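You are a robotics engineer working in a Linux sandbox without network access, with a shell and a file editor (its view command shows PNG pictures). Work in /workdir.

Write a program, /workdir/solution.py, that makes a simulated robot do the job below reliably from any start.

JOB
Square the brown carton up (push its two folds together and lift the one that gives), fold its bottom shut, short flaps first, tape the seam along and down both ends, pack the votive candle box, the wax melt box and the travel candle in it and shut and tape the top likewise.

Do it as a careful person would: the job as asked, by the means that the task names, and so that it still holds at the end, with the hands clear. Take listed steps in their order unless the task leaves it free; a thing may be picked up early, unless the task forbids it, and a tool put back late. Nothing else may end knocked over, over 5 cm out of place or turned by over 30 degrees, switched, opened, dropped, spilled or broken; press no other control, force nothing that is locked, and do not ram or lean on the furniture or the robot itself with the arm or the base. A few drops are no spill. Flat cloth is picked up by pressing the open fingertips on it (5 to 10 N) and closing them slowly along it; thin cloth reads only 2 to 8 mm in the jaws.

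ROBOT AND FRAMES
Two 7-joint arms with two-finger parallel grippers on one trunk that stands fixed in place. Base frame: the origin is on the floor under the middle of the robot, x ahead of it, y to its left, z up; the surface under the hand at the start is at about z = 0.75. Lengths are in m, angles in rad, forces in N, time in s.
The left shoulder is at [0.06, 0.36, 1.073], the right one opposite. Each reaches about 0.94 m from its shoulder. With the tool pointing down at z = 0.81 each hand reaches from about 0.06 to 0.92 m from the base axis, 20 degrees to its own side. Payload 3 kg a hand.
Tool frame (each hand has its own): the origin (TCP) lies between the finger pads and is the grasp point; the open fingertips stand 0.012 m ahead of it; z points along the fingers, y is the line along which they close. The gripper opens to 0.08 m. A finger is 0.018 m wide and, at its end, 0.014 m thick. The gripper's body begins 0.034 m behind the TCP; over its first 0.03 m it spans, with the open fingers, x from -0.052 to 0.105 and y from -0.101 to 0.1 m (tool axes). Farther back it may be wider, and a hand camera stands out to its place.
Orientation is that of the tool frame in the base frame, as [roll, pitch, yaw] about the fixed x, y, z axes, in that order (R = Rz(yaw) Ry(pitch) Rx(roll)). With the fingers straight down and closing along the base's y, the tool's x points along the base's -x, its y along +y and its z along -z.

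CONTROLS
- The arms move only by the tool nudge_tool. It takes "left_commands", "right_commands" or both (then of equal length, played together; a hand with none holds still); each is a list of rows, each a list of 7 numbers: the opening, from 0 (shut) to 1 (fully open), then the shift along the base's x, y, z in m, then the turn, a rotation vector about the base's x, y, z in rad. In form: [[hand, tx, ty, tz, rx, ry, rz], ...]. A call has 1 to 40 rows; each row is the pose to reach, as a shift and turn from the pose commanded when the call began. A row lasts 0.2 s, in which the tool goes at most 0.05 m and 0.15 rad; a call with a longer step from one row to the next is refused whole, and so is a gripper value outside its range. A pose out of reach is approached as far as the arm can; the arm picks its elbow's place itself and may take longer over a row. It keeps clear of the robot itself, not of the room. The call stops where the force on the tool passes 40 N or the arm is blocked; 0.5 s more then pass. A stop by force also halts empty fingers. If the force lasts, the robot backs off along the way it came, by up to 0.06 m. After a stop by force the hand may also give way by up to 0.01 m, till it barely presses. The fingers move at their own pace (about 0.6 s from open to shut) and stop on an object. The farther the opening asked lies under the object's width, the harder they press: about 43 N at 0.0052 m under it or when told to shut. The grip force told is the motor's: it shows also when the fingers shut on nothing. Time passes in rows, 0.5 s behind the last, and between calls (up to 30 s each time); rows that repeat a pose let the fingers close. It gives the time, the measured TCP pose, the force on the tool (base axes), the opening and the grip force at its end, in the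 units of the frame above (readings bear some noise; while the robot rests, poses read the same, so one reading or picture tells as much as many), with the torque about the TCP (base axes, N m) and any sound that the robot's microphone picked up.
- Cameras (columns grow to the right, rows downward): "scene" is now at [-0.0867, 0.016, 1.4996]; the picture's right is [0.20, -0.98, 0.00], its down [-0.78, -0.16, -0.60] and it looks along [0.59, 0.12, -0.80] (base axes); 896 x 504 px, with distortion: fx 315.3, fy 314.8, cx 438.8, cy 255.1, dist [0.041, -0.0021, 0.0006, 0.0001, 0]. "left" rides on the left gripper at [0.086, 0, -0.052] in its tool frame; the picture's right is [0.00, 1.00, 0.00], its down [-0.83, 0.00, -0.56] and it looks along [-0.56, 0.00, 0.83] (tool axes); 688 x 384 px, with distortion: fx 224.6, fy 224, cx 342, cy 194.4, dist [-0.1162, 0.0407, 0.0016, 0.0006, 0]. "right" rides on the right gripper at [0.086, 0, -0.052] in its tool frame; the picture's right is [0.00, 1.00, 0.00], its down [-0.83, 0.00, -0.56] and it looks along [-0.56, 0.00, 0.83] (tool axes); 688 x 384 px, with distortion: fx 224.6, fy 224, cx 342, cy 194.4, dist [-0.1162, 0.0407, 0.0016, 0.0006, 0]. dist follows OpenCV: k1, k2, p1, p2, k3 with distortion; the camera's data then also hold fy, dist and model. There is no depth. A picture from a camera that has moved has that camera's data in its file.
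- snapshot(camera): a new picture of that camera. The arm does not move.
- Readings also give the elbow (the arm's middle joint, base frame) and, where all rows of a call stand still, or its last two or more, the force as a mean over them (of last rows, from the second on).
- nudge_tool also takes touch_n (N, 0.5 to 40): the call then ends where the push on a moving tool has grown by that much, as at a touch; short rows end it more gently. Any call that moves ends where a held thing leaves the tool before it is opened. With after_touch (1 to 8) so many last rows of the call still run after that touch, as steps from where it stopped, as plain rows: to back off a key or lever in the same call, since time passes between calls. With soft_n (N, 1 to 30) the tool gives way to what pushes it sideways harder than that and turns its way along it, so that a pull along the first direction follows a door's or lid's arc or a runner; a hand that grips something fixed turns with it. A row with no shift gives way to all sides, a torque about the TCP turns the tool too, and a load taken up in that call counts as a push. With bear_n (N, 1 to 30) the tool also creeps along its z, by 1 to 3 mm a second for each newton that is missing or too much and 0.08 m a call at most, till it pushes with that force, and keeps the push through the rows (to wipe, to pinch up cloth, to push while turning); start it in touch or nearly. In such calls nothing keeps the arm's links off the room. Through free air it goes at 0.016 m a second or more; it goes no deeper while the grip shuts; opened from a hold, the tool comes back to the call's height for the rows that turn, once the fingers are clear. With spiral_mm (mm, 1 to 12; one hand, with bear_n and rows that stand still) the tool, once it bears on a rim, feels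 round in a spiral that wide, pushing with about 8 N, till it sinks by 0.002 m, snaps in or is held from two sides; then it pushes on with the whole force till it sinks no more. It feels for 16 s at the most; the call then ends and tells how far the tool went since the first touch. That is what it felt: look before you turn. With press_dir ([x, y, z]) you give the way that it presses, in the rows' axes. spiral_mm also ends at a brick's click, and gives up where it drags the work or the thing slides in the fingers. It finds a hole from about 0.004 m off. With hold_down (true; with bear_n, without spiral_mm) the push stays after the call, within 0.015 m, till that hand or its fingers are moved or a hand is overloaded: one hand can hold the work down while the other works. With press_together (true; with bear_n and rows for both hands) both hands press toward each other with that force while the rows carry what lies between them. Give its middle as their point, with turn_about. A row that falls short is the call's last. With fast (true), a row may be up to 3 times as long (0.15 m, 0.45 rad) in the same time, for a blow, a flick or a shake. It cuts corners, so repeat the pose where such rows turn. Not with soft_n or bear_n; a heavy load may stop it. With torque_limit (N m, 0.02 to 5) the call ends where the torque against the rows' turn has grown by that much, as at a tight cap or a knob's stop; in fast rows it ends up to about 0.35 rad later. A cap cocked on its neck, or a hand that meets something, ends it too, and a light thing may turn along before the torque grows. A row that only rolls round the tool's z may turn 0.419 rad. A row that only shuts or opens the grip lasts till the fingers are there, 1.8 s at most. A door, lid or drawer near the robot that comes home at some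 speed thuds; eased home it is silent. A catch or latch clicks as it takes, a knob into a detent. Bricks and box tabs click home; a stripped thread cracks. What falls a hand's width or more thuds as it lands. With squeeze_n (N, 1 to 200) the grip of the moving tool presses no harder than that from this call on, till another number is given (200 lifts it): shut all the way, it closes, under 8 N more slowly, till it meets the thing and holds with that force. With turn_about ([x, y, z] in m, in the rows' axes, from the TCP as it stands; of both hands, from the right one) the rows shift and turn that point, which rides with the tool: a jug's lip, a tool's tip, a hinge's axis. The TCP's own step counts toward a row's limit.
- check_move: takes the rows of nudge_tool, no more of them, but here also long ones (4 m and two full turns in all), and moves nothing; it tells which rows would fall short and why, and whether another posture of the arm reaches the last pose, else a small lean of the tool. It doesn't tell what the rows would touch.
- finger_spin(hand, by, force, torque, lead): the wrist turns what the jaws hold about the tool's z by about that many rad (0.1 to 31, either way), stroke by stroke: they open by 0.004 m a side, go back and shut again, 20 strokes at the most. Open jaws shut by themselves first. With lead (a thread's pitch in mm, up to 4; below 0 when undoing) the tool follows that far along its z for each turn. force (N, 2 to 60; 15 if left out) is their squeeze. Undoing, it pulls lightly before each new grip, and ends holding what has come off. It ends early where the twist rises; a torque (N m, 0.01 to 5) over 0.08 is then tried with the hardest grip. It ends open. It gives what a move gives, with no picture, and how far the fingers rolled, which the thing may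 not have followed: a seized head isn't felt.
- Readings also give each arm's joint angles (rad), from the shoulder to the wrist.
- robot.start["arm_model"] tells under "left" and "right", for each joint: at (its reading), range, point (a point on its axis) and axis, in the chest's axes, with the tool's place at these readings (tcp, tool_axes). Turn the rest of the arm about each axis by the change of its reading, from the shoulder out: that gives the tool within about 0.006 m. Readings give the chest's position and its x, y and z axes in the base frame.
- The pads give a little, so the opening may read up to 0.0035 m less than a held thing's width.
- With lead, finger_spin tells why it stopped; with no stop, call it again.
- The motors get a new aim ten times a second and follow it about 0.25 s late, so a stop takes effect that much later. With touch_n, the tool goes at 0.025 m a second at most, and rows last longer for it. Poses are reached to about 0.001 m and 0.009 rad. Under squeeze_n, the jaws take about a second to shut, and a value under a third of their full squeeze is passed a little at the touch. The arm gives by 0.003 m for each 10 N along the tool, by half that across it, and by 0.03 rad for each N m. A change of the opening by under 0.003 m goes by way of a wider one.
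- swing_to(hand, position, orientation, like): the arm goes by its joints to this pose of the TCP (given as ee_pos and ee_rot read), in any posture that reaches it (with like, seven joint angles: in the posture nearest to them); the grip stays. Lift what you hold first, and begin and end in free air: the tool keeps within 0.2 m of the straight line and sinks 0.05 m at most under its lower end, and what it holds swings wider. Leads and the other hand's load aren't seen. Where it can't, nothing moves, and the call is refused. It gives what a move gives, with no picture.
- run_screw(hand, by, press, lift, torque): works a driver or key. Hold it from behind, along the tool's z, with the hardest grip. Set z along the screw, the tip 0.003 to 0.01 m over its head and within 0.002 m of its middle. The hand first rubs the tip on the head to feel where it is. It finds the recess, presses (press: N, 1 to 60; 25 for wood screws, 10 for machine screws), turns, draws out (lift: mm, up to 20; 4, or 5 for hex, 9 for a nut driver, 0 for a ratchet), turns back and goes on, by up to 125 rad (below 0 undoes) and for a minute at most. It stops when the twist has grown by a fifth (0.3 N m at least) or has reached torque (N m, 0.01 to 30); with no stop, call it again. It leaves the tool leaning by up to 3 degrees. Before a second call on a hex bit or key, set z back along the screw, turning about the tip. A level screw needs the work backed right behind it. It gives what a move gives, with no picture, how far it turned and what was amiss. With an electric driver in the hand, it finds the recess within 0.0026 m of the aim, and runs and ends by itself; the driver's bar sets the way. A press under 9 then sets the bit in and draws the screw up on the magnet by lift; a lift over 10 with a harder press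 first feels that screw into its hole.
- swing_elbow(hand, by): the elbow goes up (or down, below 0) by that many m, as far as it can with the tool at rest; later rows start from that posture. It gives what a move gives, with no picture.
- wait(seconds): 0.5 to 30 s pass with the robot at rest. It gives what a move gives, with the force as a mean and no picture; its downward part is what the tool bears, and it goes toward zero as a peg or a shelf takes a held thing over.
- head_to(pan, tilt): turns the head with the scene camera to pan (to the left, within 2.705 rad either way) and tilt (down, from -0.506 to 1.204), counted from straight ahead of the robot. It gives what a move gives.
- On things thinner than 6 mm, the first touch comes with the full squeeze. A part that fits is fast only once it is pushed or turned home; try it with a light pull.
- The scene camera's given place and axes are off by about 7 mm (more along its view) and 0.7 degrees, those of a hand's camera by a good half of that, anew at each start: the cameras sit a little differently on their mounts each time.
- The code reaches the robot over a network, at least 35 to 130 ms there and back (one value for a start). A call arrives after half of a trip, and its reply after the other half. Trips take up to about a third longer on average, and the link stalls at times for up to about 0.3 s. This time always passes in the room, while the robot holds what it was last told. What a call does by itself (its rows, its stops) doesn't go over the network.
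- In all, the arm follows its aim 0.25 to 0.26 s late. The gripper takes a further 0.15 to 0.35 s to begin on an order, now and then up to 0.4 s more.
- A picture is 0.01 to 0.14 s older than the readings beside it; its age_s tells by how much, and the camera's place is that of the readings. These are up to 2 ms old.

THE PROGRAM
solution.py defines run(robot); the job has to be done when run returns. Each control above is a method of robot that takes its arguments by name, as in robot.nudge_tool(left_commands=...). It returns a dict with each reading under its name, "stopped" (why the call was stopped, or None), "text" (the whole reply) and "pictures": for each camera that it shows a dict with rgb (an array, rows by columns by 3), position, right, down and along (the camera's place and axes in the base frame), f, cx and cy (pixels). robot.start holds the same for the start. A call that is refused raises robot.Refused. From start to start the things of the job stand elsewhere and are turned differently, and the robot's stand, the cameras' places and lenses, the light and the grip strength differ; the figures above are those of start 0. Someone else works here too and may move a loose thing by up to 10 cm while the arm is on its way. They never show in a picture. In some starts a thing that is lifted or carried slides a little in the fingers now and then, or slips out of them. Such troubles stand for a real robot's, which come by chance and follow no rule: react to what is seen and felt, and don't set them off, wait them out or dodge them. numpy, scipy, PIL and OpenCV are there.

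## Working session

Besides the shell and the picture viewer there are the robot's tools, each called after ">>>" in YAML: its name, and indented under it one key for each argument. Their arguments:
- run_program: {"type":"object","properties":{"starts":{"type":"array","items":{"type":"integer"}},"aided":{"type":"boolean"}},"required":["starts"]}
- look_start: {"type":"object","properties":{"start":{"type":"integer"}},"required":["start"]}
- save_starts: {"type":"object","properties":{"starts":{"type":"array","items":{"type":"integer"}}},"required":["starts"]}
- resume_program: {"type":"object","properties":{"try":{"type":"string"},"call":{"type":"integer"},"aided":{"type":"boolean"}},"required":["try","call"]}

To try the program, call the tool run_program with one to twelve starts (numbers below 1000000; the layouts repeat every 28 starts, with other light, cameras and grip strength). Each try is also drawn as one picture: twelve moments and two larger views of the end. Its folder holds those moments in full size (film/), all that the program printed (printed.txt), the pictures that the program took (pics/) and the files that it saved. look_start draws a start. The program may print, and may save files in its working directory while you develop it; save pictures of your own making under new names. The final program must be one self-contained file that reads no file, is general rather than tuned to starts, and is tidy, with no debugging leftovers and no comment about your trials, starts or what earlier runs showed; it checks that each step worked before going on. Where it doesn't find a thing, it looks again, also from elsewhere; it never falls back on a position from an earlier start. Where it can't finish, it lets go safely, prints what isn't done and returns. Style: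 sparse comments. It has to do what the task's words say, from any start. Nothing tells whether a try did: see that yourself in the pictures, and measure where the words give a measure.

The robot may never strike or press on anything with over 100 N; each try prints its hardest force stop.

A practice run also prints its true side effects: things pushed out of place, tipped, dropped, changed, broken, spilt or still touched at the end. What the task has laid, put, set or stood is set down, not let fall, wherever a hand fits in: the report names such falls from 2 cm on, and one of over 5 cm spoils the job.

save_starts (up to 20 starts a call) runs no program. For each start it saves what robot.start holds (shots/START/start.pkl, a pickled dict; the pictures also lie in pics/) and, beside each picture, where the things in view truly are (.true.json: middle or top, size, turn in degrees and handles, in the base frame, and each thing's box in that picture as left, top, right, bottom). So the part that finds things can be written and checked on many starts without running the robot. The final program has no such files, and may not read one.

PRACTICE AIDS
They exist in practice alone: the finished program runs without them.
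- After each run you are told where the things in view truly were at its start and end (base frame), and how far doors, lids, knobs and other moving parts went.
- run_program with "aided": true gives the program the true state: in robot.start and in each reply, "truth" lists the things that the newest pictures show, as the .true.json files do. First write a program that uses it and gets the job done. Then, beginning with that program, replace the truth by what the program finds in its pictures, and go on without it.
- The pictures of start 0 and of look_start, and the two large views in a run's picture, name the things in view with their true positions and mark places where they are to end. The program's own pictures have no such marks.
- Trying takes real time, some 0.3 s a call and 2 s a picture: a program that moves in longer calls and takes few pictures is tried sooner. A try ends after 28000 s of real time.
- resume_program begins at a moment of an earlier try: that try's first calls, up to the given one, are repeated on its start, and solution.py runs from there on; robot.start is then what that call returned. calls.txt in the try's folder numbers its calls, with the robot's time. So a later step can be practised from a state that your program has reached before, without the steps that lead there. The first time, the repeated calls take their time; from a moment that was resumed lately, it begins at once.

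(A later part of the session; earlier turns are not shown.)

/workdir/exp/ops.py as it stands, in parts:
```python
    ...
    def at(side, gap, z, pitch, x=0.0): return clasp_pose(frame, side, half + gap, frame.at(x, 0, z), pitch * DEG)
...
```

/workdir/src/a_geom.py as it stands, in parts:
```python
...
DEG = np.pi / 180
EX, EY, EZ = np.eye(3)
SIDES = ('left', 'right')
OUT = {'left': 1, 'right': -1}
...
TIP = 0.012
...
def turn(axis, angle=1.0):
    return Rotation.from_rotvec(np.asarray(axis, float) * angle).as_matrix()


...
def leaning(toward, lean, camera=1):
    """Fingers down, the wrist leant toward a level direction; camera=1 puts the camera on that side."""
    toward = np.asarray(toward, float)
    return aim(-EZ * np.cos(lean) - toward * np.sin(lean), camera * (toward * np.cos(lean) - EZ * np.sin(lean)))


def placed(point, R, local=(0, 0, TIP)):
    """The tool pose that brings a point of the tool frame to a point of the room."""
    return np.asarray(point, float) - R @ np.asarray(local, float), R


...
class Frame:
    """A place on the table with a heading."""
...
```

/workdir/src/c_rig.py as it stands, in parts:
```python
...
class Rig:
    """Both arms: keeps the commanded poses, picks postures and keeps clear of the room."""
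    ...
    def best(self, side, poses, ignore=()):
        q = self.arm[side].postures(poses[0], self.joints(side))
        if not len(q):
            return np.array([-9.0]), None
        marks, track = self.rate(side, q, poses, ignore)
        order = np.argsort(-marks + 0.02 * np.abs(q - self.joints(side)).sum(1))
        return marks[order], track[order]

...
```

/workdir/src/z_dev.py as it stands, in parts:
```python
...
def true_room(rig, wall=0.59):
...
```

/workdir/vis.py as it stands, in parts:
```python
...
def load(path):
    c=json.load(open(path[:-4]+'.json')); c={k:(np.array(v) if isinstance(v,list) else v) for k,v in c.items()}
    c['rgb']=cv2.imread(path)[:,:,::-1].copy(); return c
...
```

```bash
cd /workdir && ls && wc -l src/* exp/* && cat src/a_geom.py
```

```text
__pycache__
exp
kin.py
last.sh
lib0.py
lib1.py
mk.sh
ovl.py
pics
run.tmp
runs
sheet.py
shots
solution.py
src
start0
v
vis.py
  109 src/a_geom.py
   96 src/b_arm.py
  155 src/c_rig.py
   39 src/z_dev.py
    8 exp/e1.py
   24 exp/ops.py
  431 total
import cv2
import numpy as np
from scipy import ndimage, optimize
from scipy.spatial.transform import Rotation

DEG = np.pi / 180
EX, EY, EZ = np.eye(3)
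SIDES = ('left', 'right')
OUT = {'left': 1, 'right': -1}
OTHER = {'left': 'right', 'right': 'left'}
DOWN = np.diag([-1.0, 1.0, -1.0])
TABLE = 0.75
TIP = 0.012
GIVE = 0.00033

LONG, WIDE, TALL, FLAP, CARD = 0.2, 0.14, 0.096, 0.07, 0.004


class Failed(Exception):
    pass


def vec(*values):
    return np.array(values, float)


def unit(v):
    return np.asarray(v, float) / np.linalg.norm(v)


def turn(axis, angle=1.0):
    return Rotation.from_rotvec(np.asarray(axis, float) * angle).as_matrix()


def rotvec(R):
    return Rotation.from_matrix(R).as_rotvec()


def wrap(angle, period=2 * np.pi):
    return (angle + period / 2) % period - period / 2


def aim(z, x):
    z = unit(z)
    x = unit(np.asarray(x, float) - z * (z @ np.asarray(x, float)))
    return np.column_stack([x, np.cross(z, x), z])


def leaning(toward, lean, camera=1):
    """Fingers down, the wrist leant toward a level direction; camera=1 puts the camera on that side."""
    toward = np.asarray(toward, float)
    return aim(-EZ * np.cos(lean) - toward * np.sin(lean), camera * (toward * np.cos(lean) - EZ * np.sin(lean)))


def placed(point, R, local=(0, 0, TIP)):
    """The tool pose that brings a point of the tool frame to a point of the room."""
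    return np.asarray(point, float) - R @ np.asarray(local, float), R


def raised(pose, by):
    return (pose[0] + EZ * by,) + tuple(pose[1:])


def between(a, b, share):
    return a[0] + (b[0] - a[0]) * share, turn(rotvec(b[1] @ a[1].T), share) @ a[1]


def steps(a, b, step, angle):
    far = max(np.linalg.norm(b[0] - a[0]) / step, np.linalg.norm(rotvec(b[1] @ a[1].T)) / angle)
    return max(1, int(np.ceil(far - 1e-6)))


class Frame:
    """A place on the table with a heading."""

    def __init__(self, x, y, yaw):
        self.o, self.yaw, self.R = vec(x, y, TABLE), yaw, turn(EZ, yaw)
        self.x, self.y = self.R[:, 0], self.R[:, 1]

    def at(self, x=0.0, y=0.0, z=0.0):
        return self.o + self.R @ vec(x, y, z)

    def local(self, points):
        return (np.asarray(points) - self.o) @ self.R

    def moved(self, x=0.0, y=0.0, yaw=0.0):
        return Frame(*self.at(x, y)[:2], self.yaw + yaw)

    def facing(self, yaw, period=np.pi):
        return Frame(*self.o[:2], yaw + wrap(self.yaw - yaw, period))

    def __repr__(self):
        return f'({self.o[0]:.4f}, {self.o[1]:.4f}, {self.yaw / DEG:.1f})'


class Block:
    """An obstacle: a box in a frame, whose depth may taper toward its top."""

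    def __init__(self, frame, x, y, z, taper=0.0):
        self.frame, self.taper = frame, taper
        low, high = np.array([x, y, z], float).T
        self.middle, self.half = (low + high) / 2, (high - low) / 2

    def distance(self, points):
        p = self.frame.local(points)
        d = np.abs(p - self.middle) - self.half
        if self.taper:
            d[..., 0] = (d[..., 0] + self.taper * p[..., 2]) / np.hypot(1, self.taper)
        return np.linalg.norm(np.maximum(d, 0), axis=-1) + np.minimum(d.max(-1), 0)
```

```bash
cd /workdir && cat src/b_arm.py src/c_rig.py
```

```text
def lattice(xs, ys, zs, radius):
    return [(x, y, z, radius) for x in xs for y in ys for z in zs]


# Balls (x, y, z, radius) that cover the hand, in the tool frame.
HAND = np.array(
    lattice([0], np.linspace(-0.082, 0.082, 7), [-0.056, -0.088], 0.023)
    + lattice([-0.036], [0], [-0.055, -0.07], 0.02)
    + lattice([0.092], [0], [-0.062], 0.026)
    + lattice([0.06], [0], [-0.09], 0.018)
    + lattice([0], [0], [-0.135, -0.18], 0.05))
# Balls that cover the links: link, x, y (inward), z from the shoulder with all joints at zero, radius.
LINKS = np.array([
    (1, 0, 0, 0.1, 0.07), (2, 0, 0, 0.2, 0.07), (2, 0.03, 0, 0.28, 0.07),
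    (2, 0.0825, 0.045, 0.316, 0.065), (2, 0.0825, -0.045, 0.316, 0.065),
    (3, 0.02, 0, 0.37, 0.07), (3, 0, 0, 0.44, 0.065), (4, 0, 0.01, 0.5, 0.062),
    (4, 0, 0.06, 0.56, 0.045), (4, 0, 0.085, 0.63, 0.04), (4, 0, 0.07, 0.7, 0.058),
    (5, 0, 0, 0.7, 0.055), (5, -0.088, 0, 0.665, 0.052), (5, -0.088, 0, 0.71, 0.052)])


class Arm:
    def __init__(self, side, model, chest):
        self.side, self.limits = side, np.array(model['range'], float)
        self.points = np.array(model['point'], float) + chest
        self.axes = np.array([unit(a) for a in model['axis']])
        self.cross = np.array([np.cross(np.eye(3), a) for a in self.axes])
        self.tcp = np.array(model['tcp'], float) + chest
        self.tool = Rotation.from_matrix(np.array(model['tool_axes']).T).as_matrix()
        self.zero = np.array(model['at'], float)
        R, t = self.links(np.zeros((1, 7)))
        link = LINKS[:, 0].astype(int)
        upright = vec(*self.points[0, :2], chest[2]) + LINKS[:, 1:4] * [1, -OUT[side], 1]
        self.link, self.balls = link, np.einsum('bji,bj->bi', R[0, link], upright - t[0, link])

    def links(self, q):
        d = (q - self.zero)[:, :, None, None]
        r = np.eye(3) + np.sin(d) * self.cross + (1 - np.cos(d)) * (self.cross @ self.cross)
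        shift = self.points - np.einsum('njab,jb->nja', r, self.points)
        R, t = r.copy(), shift.copy()
        for j in range(1, 7):
            R[:, j] = R[:, j - 1] @ r[:, j]
            t[:, j] = t[:, j - 1] + np.einsum('nab,nb->na', R[:, j - 1], shift[:, j])
        return R, t

    def forward(self, q):
        R, t = self.links(q)
        p = R[:, 6] @ self.tcp + t[:, 6]
        axes = np.einsum('njab,jb->nja', R, self.axes)
        points = np.einsum('njab,jb->nja', R, self.points) + t
        J = np.concatenate([np.cross(axes, p[:, None] - points), axes], 2).transpose(0, 2, 1)
        return p, R[:, 6] @ self.tool, J

    def approach(self, q, pose, damping=1e-5, most=0.4):
        p, R, J = self.forward(q)
        error = np.concatenate([pose[0] - p, Rotation.from_matrix(pose[1] @ R.transpose(0, 2, 1)).as_rotvec()], 1)
        JJ = J @ J.transpose(0, 2, 1) + damping * np.eye(6)
        dq = np.einsum('nij,ni->nj', J, np.linalg.solve(JJ, error[..., None])[..., 0])
        return q + dq * np.minimum(1, most / (np.abs(dq).max(1, keepdims=True) + 1e-9)), np.abs(error).max(1)

    def postures(self, pose, near):
        """Postures with the elbow up that reach a pose."""
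        rng = np.random.default_rng(0)
        low, high = vec(-1.6, -0.9, -1.6, 1.0, -2.4, 0.0, -3.3), vec(1.6, 1.2, 1.6, 2.9, 2.4, 2.6, 1.8)
        q = np.vstack([near + rng.normal(0, 0.35, (40, 7)), rng.uniform(low, high, (120, 7))])
        for k in range(30):
            q, error = self.approach(q, pose, 1e-3 if k < 24 else 1e-6)
            q = np.clip(q, *self.limits.T)
        q = q[(error < 1e-3) & (np.abs(q[:, [0, 2]]) < 2.2).all(1)]
        return q[np.unique(np.round(q / 0.25), axis=0, return_index=True)[1]] if len(q) else q

    def follow(self, q, poses):
        """The joints' least motion along the poses, and how far it falls short of them."""
        track, short = [], np.zeros(len(q))
        for pose in poses:
            q = self.approach(self.approach(q, pose)[0], pose)[0]
            q, error = self.approach(q, pose)
            short = np.maximum(short, error)
            track.append(q)
        return np.stack(track, 1), short

    def body(self, q, extra=()):
        """Balls of links, hand and load for joint angles of any leading shape."""
        R, t = self.links(q.reshape(-1, 7))
        hand = np.vstack([HAND, *extra])
        at = np.concatenate([np.einsum('nbij,bj->nbi', R[:, self.link], self.balls) + t[:, self.link],
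                             np.einsum('nij,bj->nbi', R[:, 6], hand[:, :3] @ self.tool.T + self.tcp) + t[:, 6, None]], 1)
        return at.reshape(*q.shape[:-1], -1, 3), np.concatenate([LINKS[:, 4], hand[:, 3]])

    def ease(self, track):
        """How far a track keeps from the joints' limits and from singular postures."""
        limit = np.minimum(track - self.limits[:, 0], self.limits[:, 1] - track).min((1, 2))
        J = self.forward(track.reshape(-1, 7))[2] * vec(3, 3, 3, 1, 1, 1)[:, None]
        agility = np.linalg.svd(J, compute_uv=False)[:, -1].reshape(track.shape[:2]).min(1)
        return limit, agility


def dense(poses, step=0.04, angle=0.15):
    path = [poses[0][:2]]
    for a, b in zip(poses, poses[1:]):
        n = steps(a, b, step, angle)
        path += [between(a, b, (i + 1) / n) for i in range(n)]
    return path


class Rig:
    """Both arms: keeps the commanded poses, picks postures and keeps clear of the room."""

    def __init__(self, robot):
        self.robot, self.now = robot, dict(robot.start)
        chest = np.array(self.now['chest position'], float)
        self.arm = {s: Arm(s, self.now['arm_model'][s], chest) for s in SIDES}
        self.aimed = {s: self.pose(s) for s in SIDES}
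        self.grip = {s: min(1.0, self.width(s) / 0.08) for s in SIDES}
        self.load = {s: [] for s in SIDES}
        self.room = {}

    def pose(self, side):
        return np.array(self.now[side + '_ee_pos']), Rotation.from_euler('xyz', self.now[side + '_ee_rot']).as_matrix()

    def force(self, side):
        return np.array(self.now[side + '_contact_force'])

    def torque(self, side):
        return np.array(self.now[side + '_torque'])

    def width(self, side):
        return self.now[side + '_grip_width']

    def joints(self, side):
        return np.array(self.now[side + '_joint angles'])

    def shifted(self, side, by):
        return self.aimed[side][0] + by, self.aimed[side][1]

    def wait(self, seconds=0.5):
        self.now.update(self.robot.wait(seconds=seconds))

    def move(self, paths, step=0.04, angle=0.13, **options):
        """Plays waypoints (position, rotation[, opening]) of one or both hands together; tells if it was stopped."""
        last, grip, rows = dict(self.aimed), dict(self.grip), {s: [] for s in paths}
        for k in range(max(map(len, paths.values()))):
            goal = {s: path[min(k, len(path) - 1)] for s, path in paths.items()}
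            n = max(steps(last[s], goal[s], step, angle) for s in paths)
            for s in paths:
                grip[s] = goal[s][2] if len(goal[s]) > 2 else grip[s]
                rows[s] += [(*between(last[s], goal[s], (i + 1) / n), grip[s]) for i in range(n)]
                last[s] = goal[s][:2]
        for first in range(0, len(next(iter(rows.values()))), 40):
            part = {s: rows[s][first:first + 40] for s in paths}
            commands = {s + '_commands': [[float(g), *map(float, p - self.aimed[s][0]), *map(float, rotvec(R @ self.aimed[s][1].T))]
                                          for p, R, g in part[s]] for s in paths}
            self.now.update(self.robot.nudge_tool(**commands, **options))
            stopped = bool(self.now['stopped'])
            for s in paths:
                self.aimed[s], self.grip[s] = part[s][-1][:2], part[s][-1][2]
                stopped |= steps(self.pose(s), self.aimed[s], 0.025, 0.15) > 1
            trace(self, paths, stopped, options)  # DEV
            if stopped:
                self.aimed.update({s: self.pose(s) for s in paths})
                return True
        return False

    def go(self, paths, **options):
        if self.move(paths, **options):
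            raise Failed('a move was stopped')

    def set_grip(self, side, opening, **options):
        self.move({side: [(*self.aimed[side], opening)]}, **options)

    def gaps(self, side, track, ignore=()):
        """The least clearance of the links and of the hand, for each track."""
        at, radius = self.arm[side].body(track, self.load[side])
        gap = np.full(at.shape[:-1], 1.0)
        for name, block in self.room.items():
            if name not in ignore:
                gap = np.minimum(gap, block.distance(at))
        gap, links = (gap - radius).min(1), len(LINKS)
        table = (at[:, :, :links, 2] - radius[:links]).min((1, 2)) - TABLE
        return np.minimum(gap[:, :links].min(1), table), gap[:, links:].min(1)

    def rate(self, side, q, poses, ignore=()):
        """Rates start postures for a path: 1 is ample, under 0 impossible."""
        track, short = self.arm[side].follow(q, dense(poses))
        limit, agility = self.arm[side].ease(track)
        links, hand = self.gaps(side, track, ignore)
        marks = np.array([(limit - 0.06) / 0.25, (agility - 0.05) / 0.15, links / 0.04, 0.5 + hand / 0.02, 2 - short / 0.001])
        self.marks = marks  # DEV
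        return np.minimum(marks, 1).min(0) + 0.03 * np.minimum(marks[:3], 3).sum(0), track

    def best(self, side, poses, ignore=()):
        q = self.arm[side].postures(poses[0], self.joints(side))
        if not len(q):
            return np.array([-9.0]), None
        marks, track = self.rate(side, q, poses, ignore)
        order = np.argsort(-marks + 0.02 * np.abs(q - self.joints(side)).sum(1))
        return marks[order], track[order]

    def apart(self, side, track, other_track):
        a, ra = self.arm[side].body(track, self.load[side])
        b, rb = self.arm[OTHER[side]].body(other_track, self.load[OTHER[side]])
        return (np.linalg.norm(a[..., :, None, :] - b[..., None, :, :], axis=-1) - ra[:, None] - rb).min()

    def reach(self, side, poses, opening=None, ignore=()):
        """Brings a hand to the first of the poses, in a posture from which it can follow the rest."""
        opening = self.grip[side] if opening is None else opening
        marks, tracks = self.best(side, poses, ignore)
        if marks[0] < 0:
            raise Failed('a pose is out of reach')
        here, goal, now = self.aimed[side], poses[0][:2], self.joints(side)[None]
        other = self.joints(OTHER[side])[None]
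        for route in self.routes(here, goal):
            mark, track = self.rate(side, now, [here] + route)
            if mark[0] > 0 and self.apart(side, track[0], other) > 0.015:
                if self.rate(side, track[:, -1], poses, ignore)[0][0] > min(0.85, marks[0] - 0.15):
                    return self.go({side: [(*w, opening) for w in route]}, step=0.048, angle=0.145)
        for mark, track in zip(marks[:8], tracks):
            for up, down in ((0, 0), (0.1, 0), (0, 0.1), (0.1, 0.1), (0.2, 0.1), (0.2, 0.2)):
                rise, rising = self.rate(side, now, [here, raised(here, up)])
                fall, falling = self.rate(side, track[:1], [goal, raised(goal, down)])
                swing = np.linspace(rising[0, -1], falling[0, -1], 20)
                gap = min(*np.ravel(self.gaps(side, swing[None])), self.apart(side, swing, other))
                if min(mark - marks[0] + 0.25, mark) < 0 or (up and rise[0] < 0) or fall[0] < 0 or gap < 0.015:
                    continue
                if up or opening != self.grip[side]:
                    self.go({side: [(*raised(here, up), opening)]})
                    here, now = self.aimed[side], self.joints(side)[None]
                if self.swing(side, raised(goal, down), swing[-1]):
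                    return self.go({side: [goal]}) if down else None
        raise Failed('no clear way for the arm')

    @staticmethod
    def routes(here, goal):
        yield [goal]
        top = max(here[0][2], goal[0][2])
        for z in (top, top + 0.08, top + 0.16):
            yield [raised(here, z - here[0][2]), raised(goal, z - goal[0][2]), goal]

    def swing(self, side, pose, like):
        try:
            self.now.update(self.robot.swing_to(hand=side, position=pose[0].tolist(), like=like.tolist(),
                                                orientation=Rotation.from_matrix(pose[1]).as_euler('xyz').tolist()))
        except self.robot.Refused as e:
            print('  swing refused', str(e)[:150])  # DEV
            return False
        self.aimed[side] = self.pose(side)
        print('  swing', side, np.abs(self.joints(side) - like).max().round(2), self.now['stopped'] or '')  # DEV
        if self.now['stopped']:
            raise Failed('a swing was stopped')
        return True
```

```bash
cd /workdir && cat src/z_dev.py exp/ops.py exp/e1.py mk.sh last.sh
```

```text
np.set_printoptions(precision=4, suppress=True, linewidth=170)
import json
_n = [0]
def trace(rig, paths, stopped, options):
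    extra = [l[:130] for l in rig.now['text'].split('\n') if l.split(':')[0].split('_')[0] not in ('t', 'left', 'right', 'chest position', 'chest axes', 'head pan, tilt', 'stops so far') and 'so far' not in l and not l.startswith('stopped')]
    if extra: print('  TEXT', extra)
    if stopped and not ('touch_n' in options and 'changed' in str(rig.now['stopped'])):
        print('  STOP', round(rig.now['t'], 1), str(rig.now['stopped'])[:110], [(s, rig.pose(s)[0] - rig.aimed[s][0]) for s in paths])
def snap(rig, cam='scene', tag=''):
    r = rig.robot.snapshot(camera=cam); c = r['pictures'][cam]
    if 'truth' in r: rig.now['truth'] = r['truth']
    _n[0] += 1; f = f'x{_n[0]:02d}_{cam}_{tag}'
    cv2.imwrite(f + '.png', c['rgb'][:, :, ::-1])
    json.dump({k: (v.tolist() if hasattr(v, 'tolist') else v) for k, v in c.items() if k != 'rgb'}, open(f + '.json', 'w'))
    return c
def T(rig): return {t['name']: t for t in rig.now.get('truth', [])}
def state(rig, tag=''):
    o = []
    for n, t in T(rig).items():
        if 'flap' in n: w = n.split(); o.append(f"{w[3][0].upper()}{w[2][0] if w[2] != 'back' else 'k'}:{t['now']:.0f}")
        elif 'wall' in n and ('left' in n or 'right' in n): o.append(f"sq:{t['now']:.0f}")
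        elif n == 'brown carton inside': o.append(f"in{t['top']}{t['yaw']}")
    print(tag, round(rig.now['t']), 'FL', rig.force('left'), 'FR', rig.force('right'), ' '.join(sorted(set(o))))
def true_room(rig, wall=0.59):
    F = Frame(0, 0, 0)
    rig.room['wall'] = Block(F, (-1, 2), (wall - 0.03, wall + 0.5), (-1, 2))
    rig.room['sill'] = Block(F, (-1, 2), (wall - 0.07, wall + 0.5), (0.21, 0.26))
    for n, t in T(rig).items():
        if 'size' in t and 'centre' in t and n != 'brown carton':
            f = Frame(*t['centre'][:2], t['yaw'] * DEG); s = np.array(t['size']) / 2
            if 'leaflet' in n: rig.room[n] = Block(f.moved(yaw=np.pi / 2), (-s[1], s[1]), (-s[0], s[0]), (0, 2 * s[2]), 0.36)
            else: rig.room[n] = Block(f, (-s[0], s[0]), (-s[1], s[1]), (0, 2 * s[2]))
def cam_pose(pos, target, up=(0, 0, -1)):
    a = unit(np.array(target) - np.array(pos)); r = unit(np.cross(a, up)); d = np.cross(a, r)
    C = np.array([[0, 1, 0], [-0.8267, 0, -0.5625], [-0.5625, 0, 0.8267]]).T
    R = Rotation.from_matrix(np.array([r, d, a]).T @ C.T).as_matrix()
    return np.array(pos) - R @ np.array([0.086, 0, -0.052]), R

def clasp_pose(frame, side, half, centre, pitch, lean=45 * DEG):
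    out = OUT[side] * frame.y
    return placed(centre + out * half, turn(frame.y, pitch) @ leaning(out, lean), (-0.009, 0, TIP))

def tip_over(rig, frame, half, z0, z1, dx=0.0, p0=-45, p1=45, top=0.155):
    def at(side, gap, z, pitch, x=0.0): return clasp_pose(frame, side, half + gap, frame.at(x, 0, z), pitch * DEG)
    def carry(s, gap): return [at(s, gap, z0, p0), at(s, gap, z0 + 0.01, p0), at(s, gap, top - 0.02, p0 + 10, dx * 0.2), at(s, gap, top, (p0 + p1) / 2, dx / 2), at(s, gap, top - 0.005, p1 - 15, dx), at(s, gap, z1 + 0.008, p1, dx)]
    for s in SIDES:
        path = [at(s, 0.04, z0 + 0.1, p0), at(s, 0.015, z0, p0)] + carry(s, 0) + [at(s, 0.02, z1, p1, dx), at(s, 0.05, z1 + 0.1, p1, dx)]
        m, _ = rig.best(s, path); print(s, m[:3], rig.marks.max(1))
        rig.reach(s, path, 0.6)
    rig.go({s: [at(s, 0.015, z0 + 0.02, p0), at(s, 0.012, z0, p0), at(s, 0.002, z0, p0)] for s in SIDES}, step=0.02)
    gap = 0.002
    for i in range(6):
        f = (rig.force('left') - rig.force('right')) @ frame.y / 2
        if f > 5.5: break
        gap -= min(0.003, (8 - f) * GIVE)
        rig.go({s: [at(s, gap, z0, p0)] for s in SIDES}, step=0.002)
    state(rig, f'clasp {gap:.4f}')
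    rig.go({s: carry(s, gap) for s in SIDES}, step=0.015, angle=0.08); state(rig, 'carried')
    rig.go({s: [at(s, gap, z1, p1, dx)] for s in SIDES}, step=0.002); state(rig, 'down')
    rig.go({s: [at(s, gap + 0.003, z1, p1, dx), at(s, 0.02, z1, p1, dx)] for s in SIDES}, step=0.005)
    rig.go({s: [at(s, 0.05, z1 + 0.1, p1, dx)] for s in SIDES}); state(rig, 'free')
def run(robot):
    rig = Rig(robot); snap(rig); true_room(rig)
    f = Frame(0.441, 0.095, 0)
    rig.room['carton'] = Block(f, (-0.12, 0.12), (-0.09, 0.09), (0, 0.14))
    rig.go({'right': [rig.shifted('right', vec(0, -0.03, 0.08))]})
    del rig.room['carton']
    tip_over(rig, f, 0.104, 0.074, 0.118)
    snap(rig); state(rig)
#!/bin/bash
# mk.sh exp.py : builds solution.py from the sources and an experiment
cd /workdir; cat src/[a-y]_*.py src/z_dev.py "$@" > solution.py; python3 -m py_compile solution.py
#!/bin/bash
cd /workdir; d=$(ls -d runs/* | tail -1); echo $d; cut -c1-${W:-260} $d/printed.txt | tail -${N:-80}
f=$(ls $d/x*.png 2>/dev/null); [ -n "$f" ] && python3 sheet.py v/a.png ${1:-3} ${2:-0.7} $f
```

>>> resume_program:
  try: "026_start37"
  call: 34
  aided: true

```text
start 37: the program crashed; ended at 80 s after 4 calls; force stops 0; side effects: none; picture: runs/027_start37/film.png
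truly, at the start (base frame, m): brown carton middle [0.44, 0.16, 0.752], turned -90.0 degrees; votive candle box middle [0.43, 0.395, 0.77], turned 58.0 degrees; brown carton inside top [0.398, 0.16, 0.823], turned -90.0 degrees; wax melt box middle [0.338, 0.453, 0.764], turned 93.0 degrees; travel candle middle [0.626, 0.402, 0.77], turned 110.0 degrees; brown carton back wall middle [0.44, 0.02, 0.761], turned to 178.0 degrees (shut 90.0, open 0.0); brown carton back top flap middle [0.524, 0.02, 0.761], turned to 0.0 degrees (shut 90.0, open 0.0); brown carton front top flap middle [0.524, 0.16, 0.752], turned to 0.0 degrees (shut 90.0, open 0.0); brown carton left wall middle [0.44, 0.19, 0.758], turned to 2.0 degrees (shut 90.0, open 0.0); brown carton left top flap middle [0.52, 0.19, 0.758], turned to 0.0 degrees (shut 90.0, open 0.0); brown carton back bottom flap middle [0.356, 0.02, 0.761], turned to 0.0 degrees (shut 90.0, open 0.0); brown carton front bottom flap middle [0.356, 0.16, 0.752], turned to 0.0 degrees (shut 90.0, open 0.0); brown carton left bottom flap middle [0.36, 0.19, 0.758], turned to 0.0 degrees (shut 90.0, open 0.0); carton leaflet middle [0.769, 0.09, 0.883], turned -90.0 degrees; red tape gun middle [0.459, -0.213, 0.779], turned 5.0 degrees
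truly, at the end (base frame, m): brown carton middle [0.441, 0.096, 0.752], turned -90.0 degrees; votive candle box middle [0.43, 0.395, 0.77], turned 58.0 degrees; wax melt box middle [0.338, 0.453, 0.764], turned 93.0 degrees; travel candle middle [0.626, 0.402, 0.77], turned 110.0 degrees; brown carton left wall middle [0.44, 0.196, 0.824], turned to 88.8 degrees (shut 90.0, open 0.0); brown carton left bottom flap middle [0.36, 0.196, 0.824], turned to 0.0 degrees (shut 90.0, open 0.0); brown carton left top flap middle [0.52, 0.197, 0.824], turned to 0.0 degrees (shut 90.0, open 0.0); brown carton back wall middle [0.441, 0.093, 0.895], turned to 91.2 degrees (shut 90.0, open 0.0); brown carton right wall middle [0.441, -0.007, 0.824], turned to 88.8 degrees (shut 90.0, open 0.0); brown carton back bottom flap middle [0.357, 0.093, 0.895], turned to 0.0 degrees (shut 90.0, open 0.0); brown carton back top flap middle [0.525, 0.093, 0.895], turned to 0.0 degrees (shut 90.0, open 0.0); brown carton right bottom flap middle [0.361, -0.008, 0.823], turned to -0.0 degrees (shut 90.0, open 0.0); brown carton right top flap middle [0.521, -0.007, 0.823], turned to -0.0 degrees (shut 90.0, open 0.0); brown carton front bottom flap middle [0.357, 0.095, 0.752], turned to 0.1 degrees (shut 90.0, open 0.0); brown carton front top flap middle [0.525, 0.096, 0.752], turned to 0.1 degrees (shut 90.0, open 0.0); red tape gun middle [0.459, -0.213, 0.779], turned 5.0 degrees
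truly, parts that move: brown carton back wall turns from 90 (shut) to 0 (open) degrees: 178 at the start, 45 to 178 on the way, 91.2 at the end; brown carton back top flap turns from 90 (shut) to 0 (open) degrees: 0 at the start, 0 to 0 on the way, 0 at the end; brown carton front top flap turns from 90 (shut) to 0 (open) degrees: 0 at the start, 0 to 0.1 on the way, 0.1 at the end; brown carton left wall turns from 90 (shut) to 0 (open) degrees: 2 at the start, 2 to 135 on the way, 88.8 at the end; brown carton left top flap turns from 90 (shut) to 0 (open) degrees: 0 at the start, 0 to 0 on the way, 0 at the end; brown carton back bottom flap turns from 90 (shut) to 0 (open) degrees: 0 at the start, 0 to 0 on the way, 0 at the end; brown carton front bottom flap turns from 90 (shut) to 0 (open) degrees: 0 at the start, 0 to 0.1 on the way, 0.1 at the end; brown carton left bottom flap turns from 90 (shut) to 0 (open) degrees: 0 at the start, 0 to 0 on the way, 0 at the end
  TEXT ["right joints allow a turn about the tool's z of: [1.396, -4.189]"]
left [ 0.1151  0.1171 -0.0747] [0.218  2.0299 1.2404 0.94   1.9795]
  TEXT ["left joints allow a turn about the tool's z of: [2.793, -4.538]"]
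  swing left 0.06 
right [-0.5172 -0.5182 -0.5161] [ 0.0091  2.4614  1.6006 -0.6086  1.9828]
Traceback (most recent call last):
  File "solution.py", line 430, in run
    tip_over(rig, f, 0.104, 0.074, 0.118)
    ~~~~~~~~^^^^^^^^^^^^^^^^^^^^^^^^^^^^^
  File "solution.py", line 411, in tip_over
    rig.reach(s, path, 0.6)
    ~~~~~~~~~^^^^^^^^^^^^^^
  File "solution.py", line 319, in reach
    raise Failed('a pose is out of reach')
<run_path>.Failed: a pose is out of reach
```

```bash
cd /workdir && cat > off.py <<'EOF'
import pickle, glob, json, sys
src = ''.join(open(f).read() for f in sorted(glob.glob('/workdir/src/[a-y]_*.py'))) + open('/workdir/src/z_dev.py').read()
exec(src)
class Fake:
    def __init__(s, n):
        s.start = pickle.load(open(f'/workdir/shots/{n}/start.pkl', 'rb'))
def fake(n, wall=None):
    rig = Rig(Fake(n))
    t = json.load(open(glob.glob(f'/workdir/shots/{n}/pics/*scene.true.json')[0]))
    rig.now['truth'] = t if isinstance(t, list) else t.get('things', t)
    if wall: true_room(rig, wall)
    return rig
EOF
ls shots/9 shots/9/pics; head -c 1500 shots/9/pics/*scene.true.json
cat > /tmp/t1.py <<'EOF'
exec(open('/workdir/off.py').read())
import time
rig = fake(9, 0.59)
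print(rig.room.keys())
f = Frame(0.441, 0.095, 0)
def cp(side, half, z, pitch, lean, roll):
    out = OUT[side] * f.y
    R = turn(f.y, pitch*DEG) @ leaning(out, lean*DEG) @ turn(EZ, roll*DEG)
    return placed(f.at(0,0,z) + out * half, R)
for half, z0, z1, span in ((0.104, 0.09, 0.118, 90), (0.074, 0.118, 0.06, 180)):
  for lean in (30, 45, 60, 75, 90):
    for roll in (0, 180):
        o = []
        for p0 in ((-75, -60, -45, -30, -15) if span == 90 else (-120, -90, -60)):
            r = []
            for s in SIDES:
                path = [cp(s, half+0.02, z0, p0, lean, roll), cp(s, half, z0, p0, lean, roll), cp(s, half, 0.16, p0+10, lean, roll), cp(s, half, 0.18, p0+span/2, lean, roll), cp(s, half, 0.17, p0+span-10, lean, roll), cp(s, half, z1, p0+span, lean, roll)]
                m, _ = rig.best(s, path); r.append(m[0])
            o.append(f'{p0}: {r[0]:.2f}/{r[1]:.2f}')
        print(span, 'lean', lean, 'roll', roll, '  '.join(o))
EOF
time python3 /tmp/t1.py
```

```text
shots/9:
pics
start.pkl

shots/9/pics:
000_left.json
000_left.png
000_left.true.json
000_right.json
000_right.png
000_right.true.json
000_scene.json
000_scene.png
000_scene.true.json
{"time_s": 0.0, "things": [{"name": "brown carton", "centre": [0.44, 0.16, 0.752], "size": [0.2, 0.096, 0.004], "yaw": -90.0, "tilt": 0, "foot_top_z": [0.75, 0.753]}, {"name": "votive candle box", "centre": [0.43, 0.395, 0.77], "size": [0.09, 0.046, 0.04], "yaw": 58.0, "tilt": 0, "foot_top_z": [0.75, 0.79], "box": [367, 241, 403, 281]}, {"name": "brown carton inside", "top": [0.398, 0.16, 0.823], "size": [0.188, 0.128], "yaw": -90.0}, {"name": "wax melt box", "centre": [0.338, 0.453, 0.764], "size": [0.085, 0.05, 0.028], "yaw": 93.0, "tilt": 0, "foot_top_z": [0.75, 0.778], "box": [323, 267, 367, 299]}, {"name": "travel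 candle", "centre": [0.626, 0.402, 0.77], "size": [0.056, 0.056, 0.04], "yaw": 110.0, "tilt": 0, "foot_top_z": [0.75, 0.79], "box": [404, 198, 425, 221]}, {"name": "brown carton back wall", "centre": [0.44, 0.02, 0.761], "moves": "turns", "axis": [-1.0, 0.0, 0.0], "pivot": [0.44, -0.08, 0.759], "now": 178.0, "shut_open": [90.0, 0.0], "box": [485, 278, 583, 341]}, {"name": "brown carton back top flap", "centre": [0.524, 0.02, 0.761], "handles": [[0.551, 0.02, 0.761]], "moves": "turns", "axis": [0.0, 1.0, 0.0], "pivot": [0.488, 0.02, 0.761], "now": 0.0, "shut_open": [90.0, 0.0], "box": [499, 258, 586, 304]}, {"name": "brown carton front top flap", "centre": [0.524, 0.16, 0.752], "handles": [[0.551, 0.16, 0.752]], "moves": "turns", "axis": [0.0, -1.0, 0.0], "pivot": [0.488, 0.16, 0.752], "now": 0.0, "shut_open": [90.0, 0.0], "box": [455, 245, 506, 278]}, {"name": "dict_keys(['wall', 'sill', 'votive candle box', 'wax melt box', 'travel candle', 'carton leaflet', 'red tape gun'])
90 lean 30 roll 0 -75: -2.76/-8.07  -60: -2.32/-9.00  -45: 0.32/0.42  -30: 0.46/1.15  -15: 0.82/0.75
90 lean 30 roll 180 -75: -0.19/-7.52  -60: 0.02/-9.00  -45: 0.59/0.43  -30: 0.71/1.16  -15: 0.84/0.79
90 lean 45 roll 0 -75: -4.25/-0.92  -60: -0.15/-9.00  -45: 0.42/0.24  -30: 0.75/0.41  -15: 1.14/0.36
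90 lean 45 roll 180 -75: 0.29/-0.74  -60: 0.54/-9.00  -45: 0.76/0.26  -30: 0.93/1.14  -15: 1.14/1.14
90 lean 60 roll 0 -75: -3.20/-0.20  -60: 0.28/-0.20  -45: 0.61/-0.19  -30: 0.84/-0.12  -15: 0.86/-0.06
90 lean 60 roll 180 -75: 0.61/0.27  -60: 0.73/0.92  -45: 0.88/1.15  -30: 0.87/1.16  -15: 0.86/1.00
90 lean 75 roll 0 -75: -3.33/-0.49  -60: -0.14/0.08  -45: 0.70/0.26  -30: 0.71/0.16  -15: 0.74/0.17
90 lean 75 roll 180 -75: 0.47/-0.02  -60: 0.73/0.31  -45: 0.73/0.61  -30: 0.74/0.83  -15: 0.74/0.70
90 lean 90 roll 0 -75: -0.19/-0.48  -60: -0.18/-0.44  -45: 0.03/-0.45  -30: 0.05/-0.42  -15: 0.08/-0.38
90 lean 90 roll 180 -75: 0.09/-0.37  -60: 0.09/-0.37  -45: 0.09/-0.37  -30: 0.09/-0.37  -15: 0.09/-0.37
180 lean 30 roll 0 -120: -3.83/-4.30  -90: -5.58/-10.02  -60: -13.02/-2.63
180 lean 30 roll 180 -120: -1.13/-4.30  -90: -0.91/-10.38  -60: -2.62/-2.63
180 lean 45 roll 0 -120: -3.40/-2.79  -90: -4.49/-5.09  -60: -2.08/-9.00
180 lean 45 roll 180 -120: -0.56/-1.22  -90: -0.55/-5.10  -60: -2.08/-9.00
180 lean 60 roll 0 -120: -4.93/-1.70  -90: -4.66/-2.73  -60: -1.37/-2.06
180 lean 60 roll 180 -120: -0.57/-1.37  -90: -0.31/-1.87  -60: -1.38/-2.07
180 lean 75 roll 0 -120: -9.63/-2.10  -90: -4.31/-1.93  -60: -0.62/-2.82
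180 lean 75 roll 180 -120: 0.09/-0.54  -90: -0.21/-1.83  -60: -0.63/-2.82
180 lean 90 roll 0 -120: -9.32/-8.99  -90: -4.78/-3.82  -60: -0.94/-1.87
180 lean 90 roll 180 -120: -0.86/-1.79  -90: -0.87/-1.81  -60: -0.93/-1.87
real	0m31.720s
user	0m31.053s
sys	0m0.693s
```

```bash
cd /workdir && python3 - <<'EOF'
s = open('exp/ops.py').read()
s = s.replace("lean=45 * DEG", "lean=50 * DEG").replace("leaning(out, lean), (-0.009, 0, TIP))", "leaning(out, lean, -1), (0.009, 0, TIP))").replace("p0=-45, p1=45", "p0=-35, p1=55")
open('exp/ops.py','w').write(s)
s = open('src/z_dev.py').read()
s = s.replace("if 'so far' not in l", "if 'so far' not in l").replace("and 'so far' not in l", "and 'so far' not in l and 'joints allow' not in l")
open('src/z_dev.py','w').write(s)
EOF
./mk.sh exp/ops.py exp/e1.py
```

```text
(no output)
```

>>> resume_program:
  try: "026_start37"
  call: 34
  aided: true

```text
start 37: the program ran to its end; ended at 97 s after 12 calls; force stops 0; side effects: none; picture: runs/028_start37/film.png
truly, at the start (base frame, m): brown carton middle [0.44, 0.16, 0.752], turned -90.0 degrees; votive candle box middle [0.43, 0.395, 0.77], turned 58.0 degrees; brown carton inside top [0.398, 0.16, 0.823], turned -90.0 degrees; wax melt box middle [0.338, 0.453, 0.764], turned 93.0 degrees; travel candle middle [0.626, 0.402, 0.77], turned 110.0 degrees; brown carton back wall middle [0.44, 0.02, 0.761], turned to 178.0 degrees (shut 90.0, open 0.0); brown carton back top flap middle [0.524, 0.02, 0.761], turned to 0.0 degrees (shut 90.0, open 0.0); brown carton front top flap middle [0.524, 0.16, 0.752], turned to 0.0 degrees (shut 90.0, open 0.0); brown carton left wall middle [0.44, 0.19, 0.758], turned to 2.0 degrees (shut 90.0, open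 0.0); brown carton left top flap middle [0.52, 0.19, 0.758], turned to 0.0 degrees (shut 90.0, open 0.0); brown carton back bottom flap middle [0.356, 0.02, 0.761], turned to 0.0 degrees (shut 90.0, open 0.0); brown carton front bottom flap middle [0.356, 0.16, 0.752], turned to 0.0 degrees (shut 90.0, open 0.0); brown carton left bottom flap middle [0.36, 0.19, 0.758], turned to 0.0 degrees (shut 90.0, open 0.0); carton leaflet middle [0.769, 0.09, 0.883], turned -90.0 degrees; red tape gun middle [0.459, -0.213, 0.779], turned 5.0 degrees
truly, at the end (base frame, m): brown carton middle [0.369, 0.095, 0.869], turned -90.0 degrees; votive candle box middle [0.43, 0.395, 0.77], turned 58.0 degrees; brown carton inside top [0.441, 0.095, 0.911], turned -90.0 degrees; wax melt box middle [0.338, 0.453, 0.764], turned 93.0 degrees; travel candle middle [0.626, 0.402, 0.77], turned 110.0 degrees; brown carton right bottom flap middle [0.441, -0.007, 0.949], turned to -0.0 degrees (shut 90.0, open 0.0); brown carton left bottom flap middle [0.441, 0.196, 0.949], turned to 0.0 degrees (shut 90.0, open 0.0); brown carton right wall middle [0.441, -0.007, 0.869], turned to 89.6 degrees (shut 90.0, open 0.0); brown carton left wall middle [0.441, 0.196, 0.869], turned to 89.6 degrees (shut 90.0, open 0.0); brown carton back bottom flap middle [0.513, 0.094, 0.953], turned to 0.0 degrees (shut 90.0, open 0.0); brown carton front bottom flap middle [0.369, 0.095, 0.953], turned to 0.1 degrees (shut 90.0, open 0.0); brown carton right top flap middle [0.441, -0.007, 0.789], turned to -0.0 degrees (shut 90.0, open 0.0); brown carton left top flap middle [0.441, 0.196, 0.789], turned to 0.0 degrees (shut 90.0, open 0.0); brown carton back wall middle [0.513, 0.094, 0.869], turned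 to 90.4 degrees (shut 90.0, open 0.0); red tape gun middle [0.459, -0.213, 0.779], turned 5.0 degrees; brown carton back top flap middle [0.512, 0.094, 0.785], turned to 2.0 degrees (shut 90.0, open 0.0)
truly, parts that move: brown carton back wall turns from 90 (shut) to 0 (open) degrees: 178 at the start, 90.3 to 178 on the way, 90.4 at the end; brown carton back top flap turns from 90 (shut) to 0 (open) degrees: 0 at the start, 0 to 2.2 on the way, 2 at the end; brown carton front top flap turns from 90 (shut) to 0 (open) degrees: 0 at the start, 0 to 0 on the way, 0 at the end; brown carton left wall turns from 90 (shut) to 0 (open) degrees: 2 at the start, 2 to 89.7 on the way, 89.6 at the end; brown carton left top flap turns from 90 (shut) to 0 (open) degrees: 0 at the start, 0 to 0 on the way, 0 at the end; brown carton back bottom flap turns from 90 (shut) to 0 (open) degrees: 0 at the start, 0 to 0 on the way, 0 at the end; brown carton front bottom flap turns from 90 (shut) to 0 (open) degrees: 0 at the start, 0 to 0.1 on the way, 0.1 at the end; brown carton left bottom flap turns from 90 (shut) to 0 (open) degrees: 0 at the start, 0 to 0 on the way, 0 at the end
left [0.6847 0.6844 0.6836] [0.6014 2.1034 0.7456 2.6356 1.9745]
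right [1.1359 1.1378 1.1346] [1.16   2.4141 1.711  1.4073 1.9856]
clasp -0.0024 87 FL [-1.2  6.7  0.2] FR [ 1.2 -6.6  1.1] Bf:0 Bk:0 Bl:0 Br:-0 Tk:0 Tl:0 Tr:-0 sq:89
carried 93 FL [-0.7  4.9 -0.4] FR [ 0.1 -5.6 -0.5] Bf:0 Bk:0 Bl:0 Br:-0 Tk:0 Tl:0 Tr:-0 in[0.441, 0.095, 0.917]-90.0 sq:90
down 94 FL [0.5 7.2 3.8] FR [ 0.1 -6.9  3.5] Bf:0 Bk:0 Bl:0 Br:-0 Tk:2 Tl:0 Tr:-0 in[0.441, 0.095, 0.911]-90.0 sq:90
free 97 FL [-0.4 -0.1 -0.2] FR [1.2 0.6 0.7] Bf:0 Bk:0 Bl:0 Br:-0 Tk:2 Tl:0 Tr:-0 in[0.441, 0.095, 0.911]-90.0 sq:90
 97 FL [-0.4 -0.1 -0.2] FR [1.2 0.6 0.7] Bf:0 Bk:0 Bl:0 Br:-0 Tk:2 Tl:0 Tr:-0 in[0.441, 0.095, 0.911]-90.0 sq:90
```

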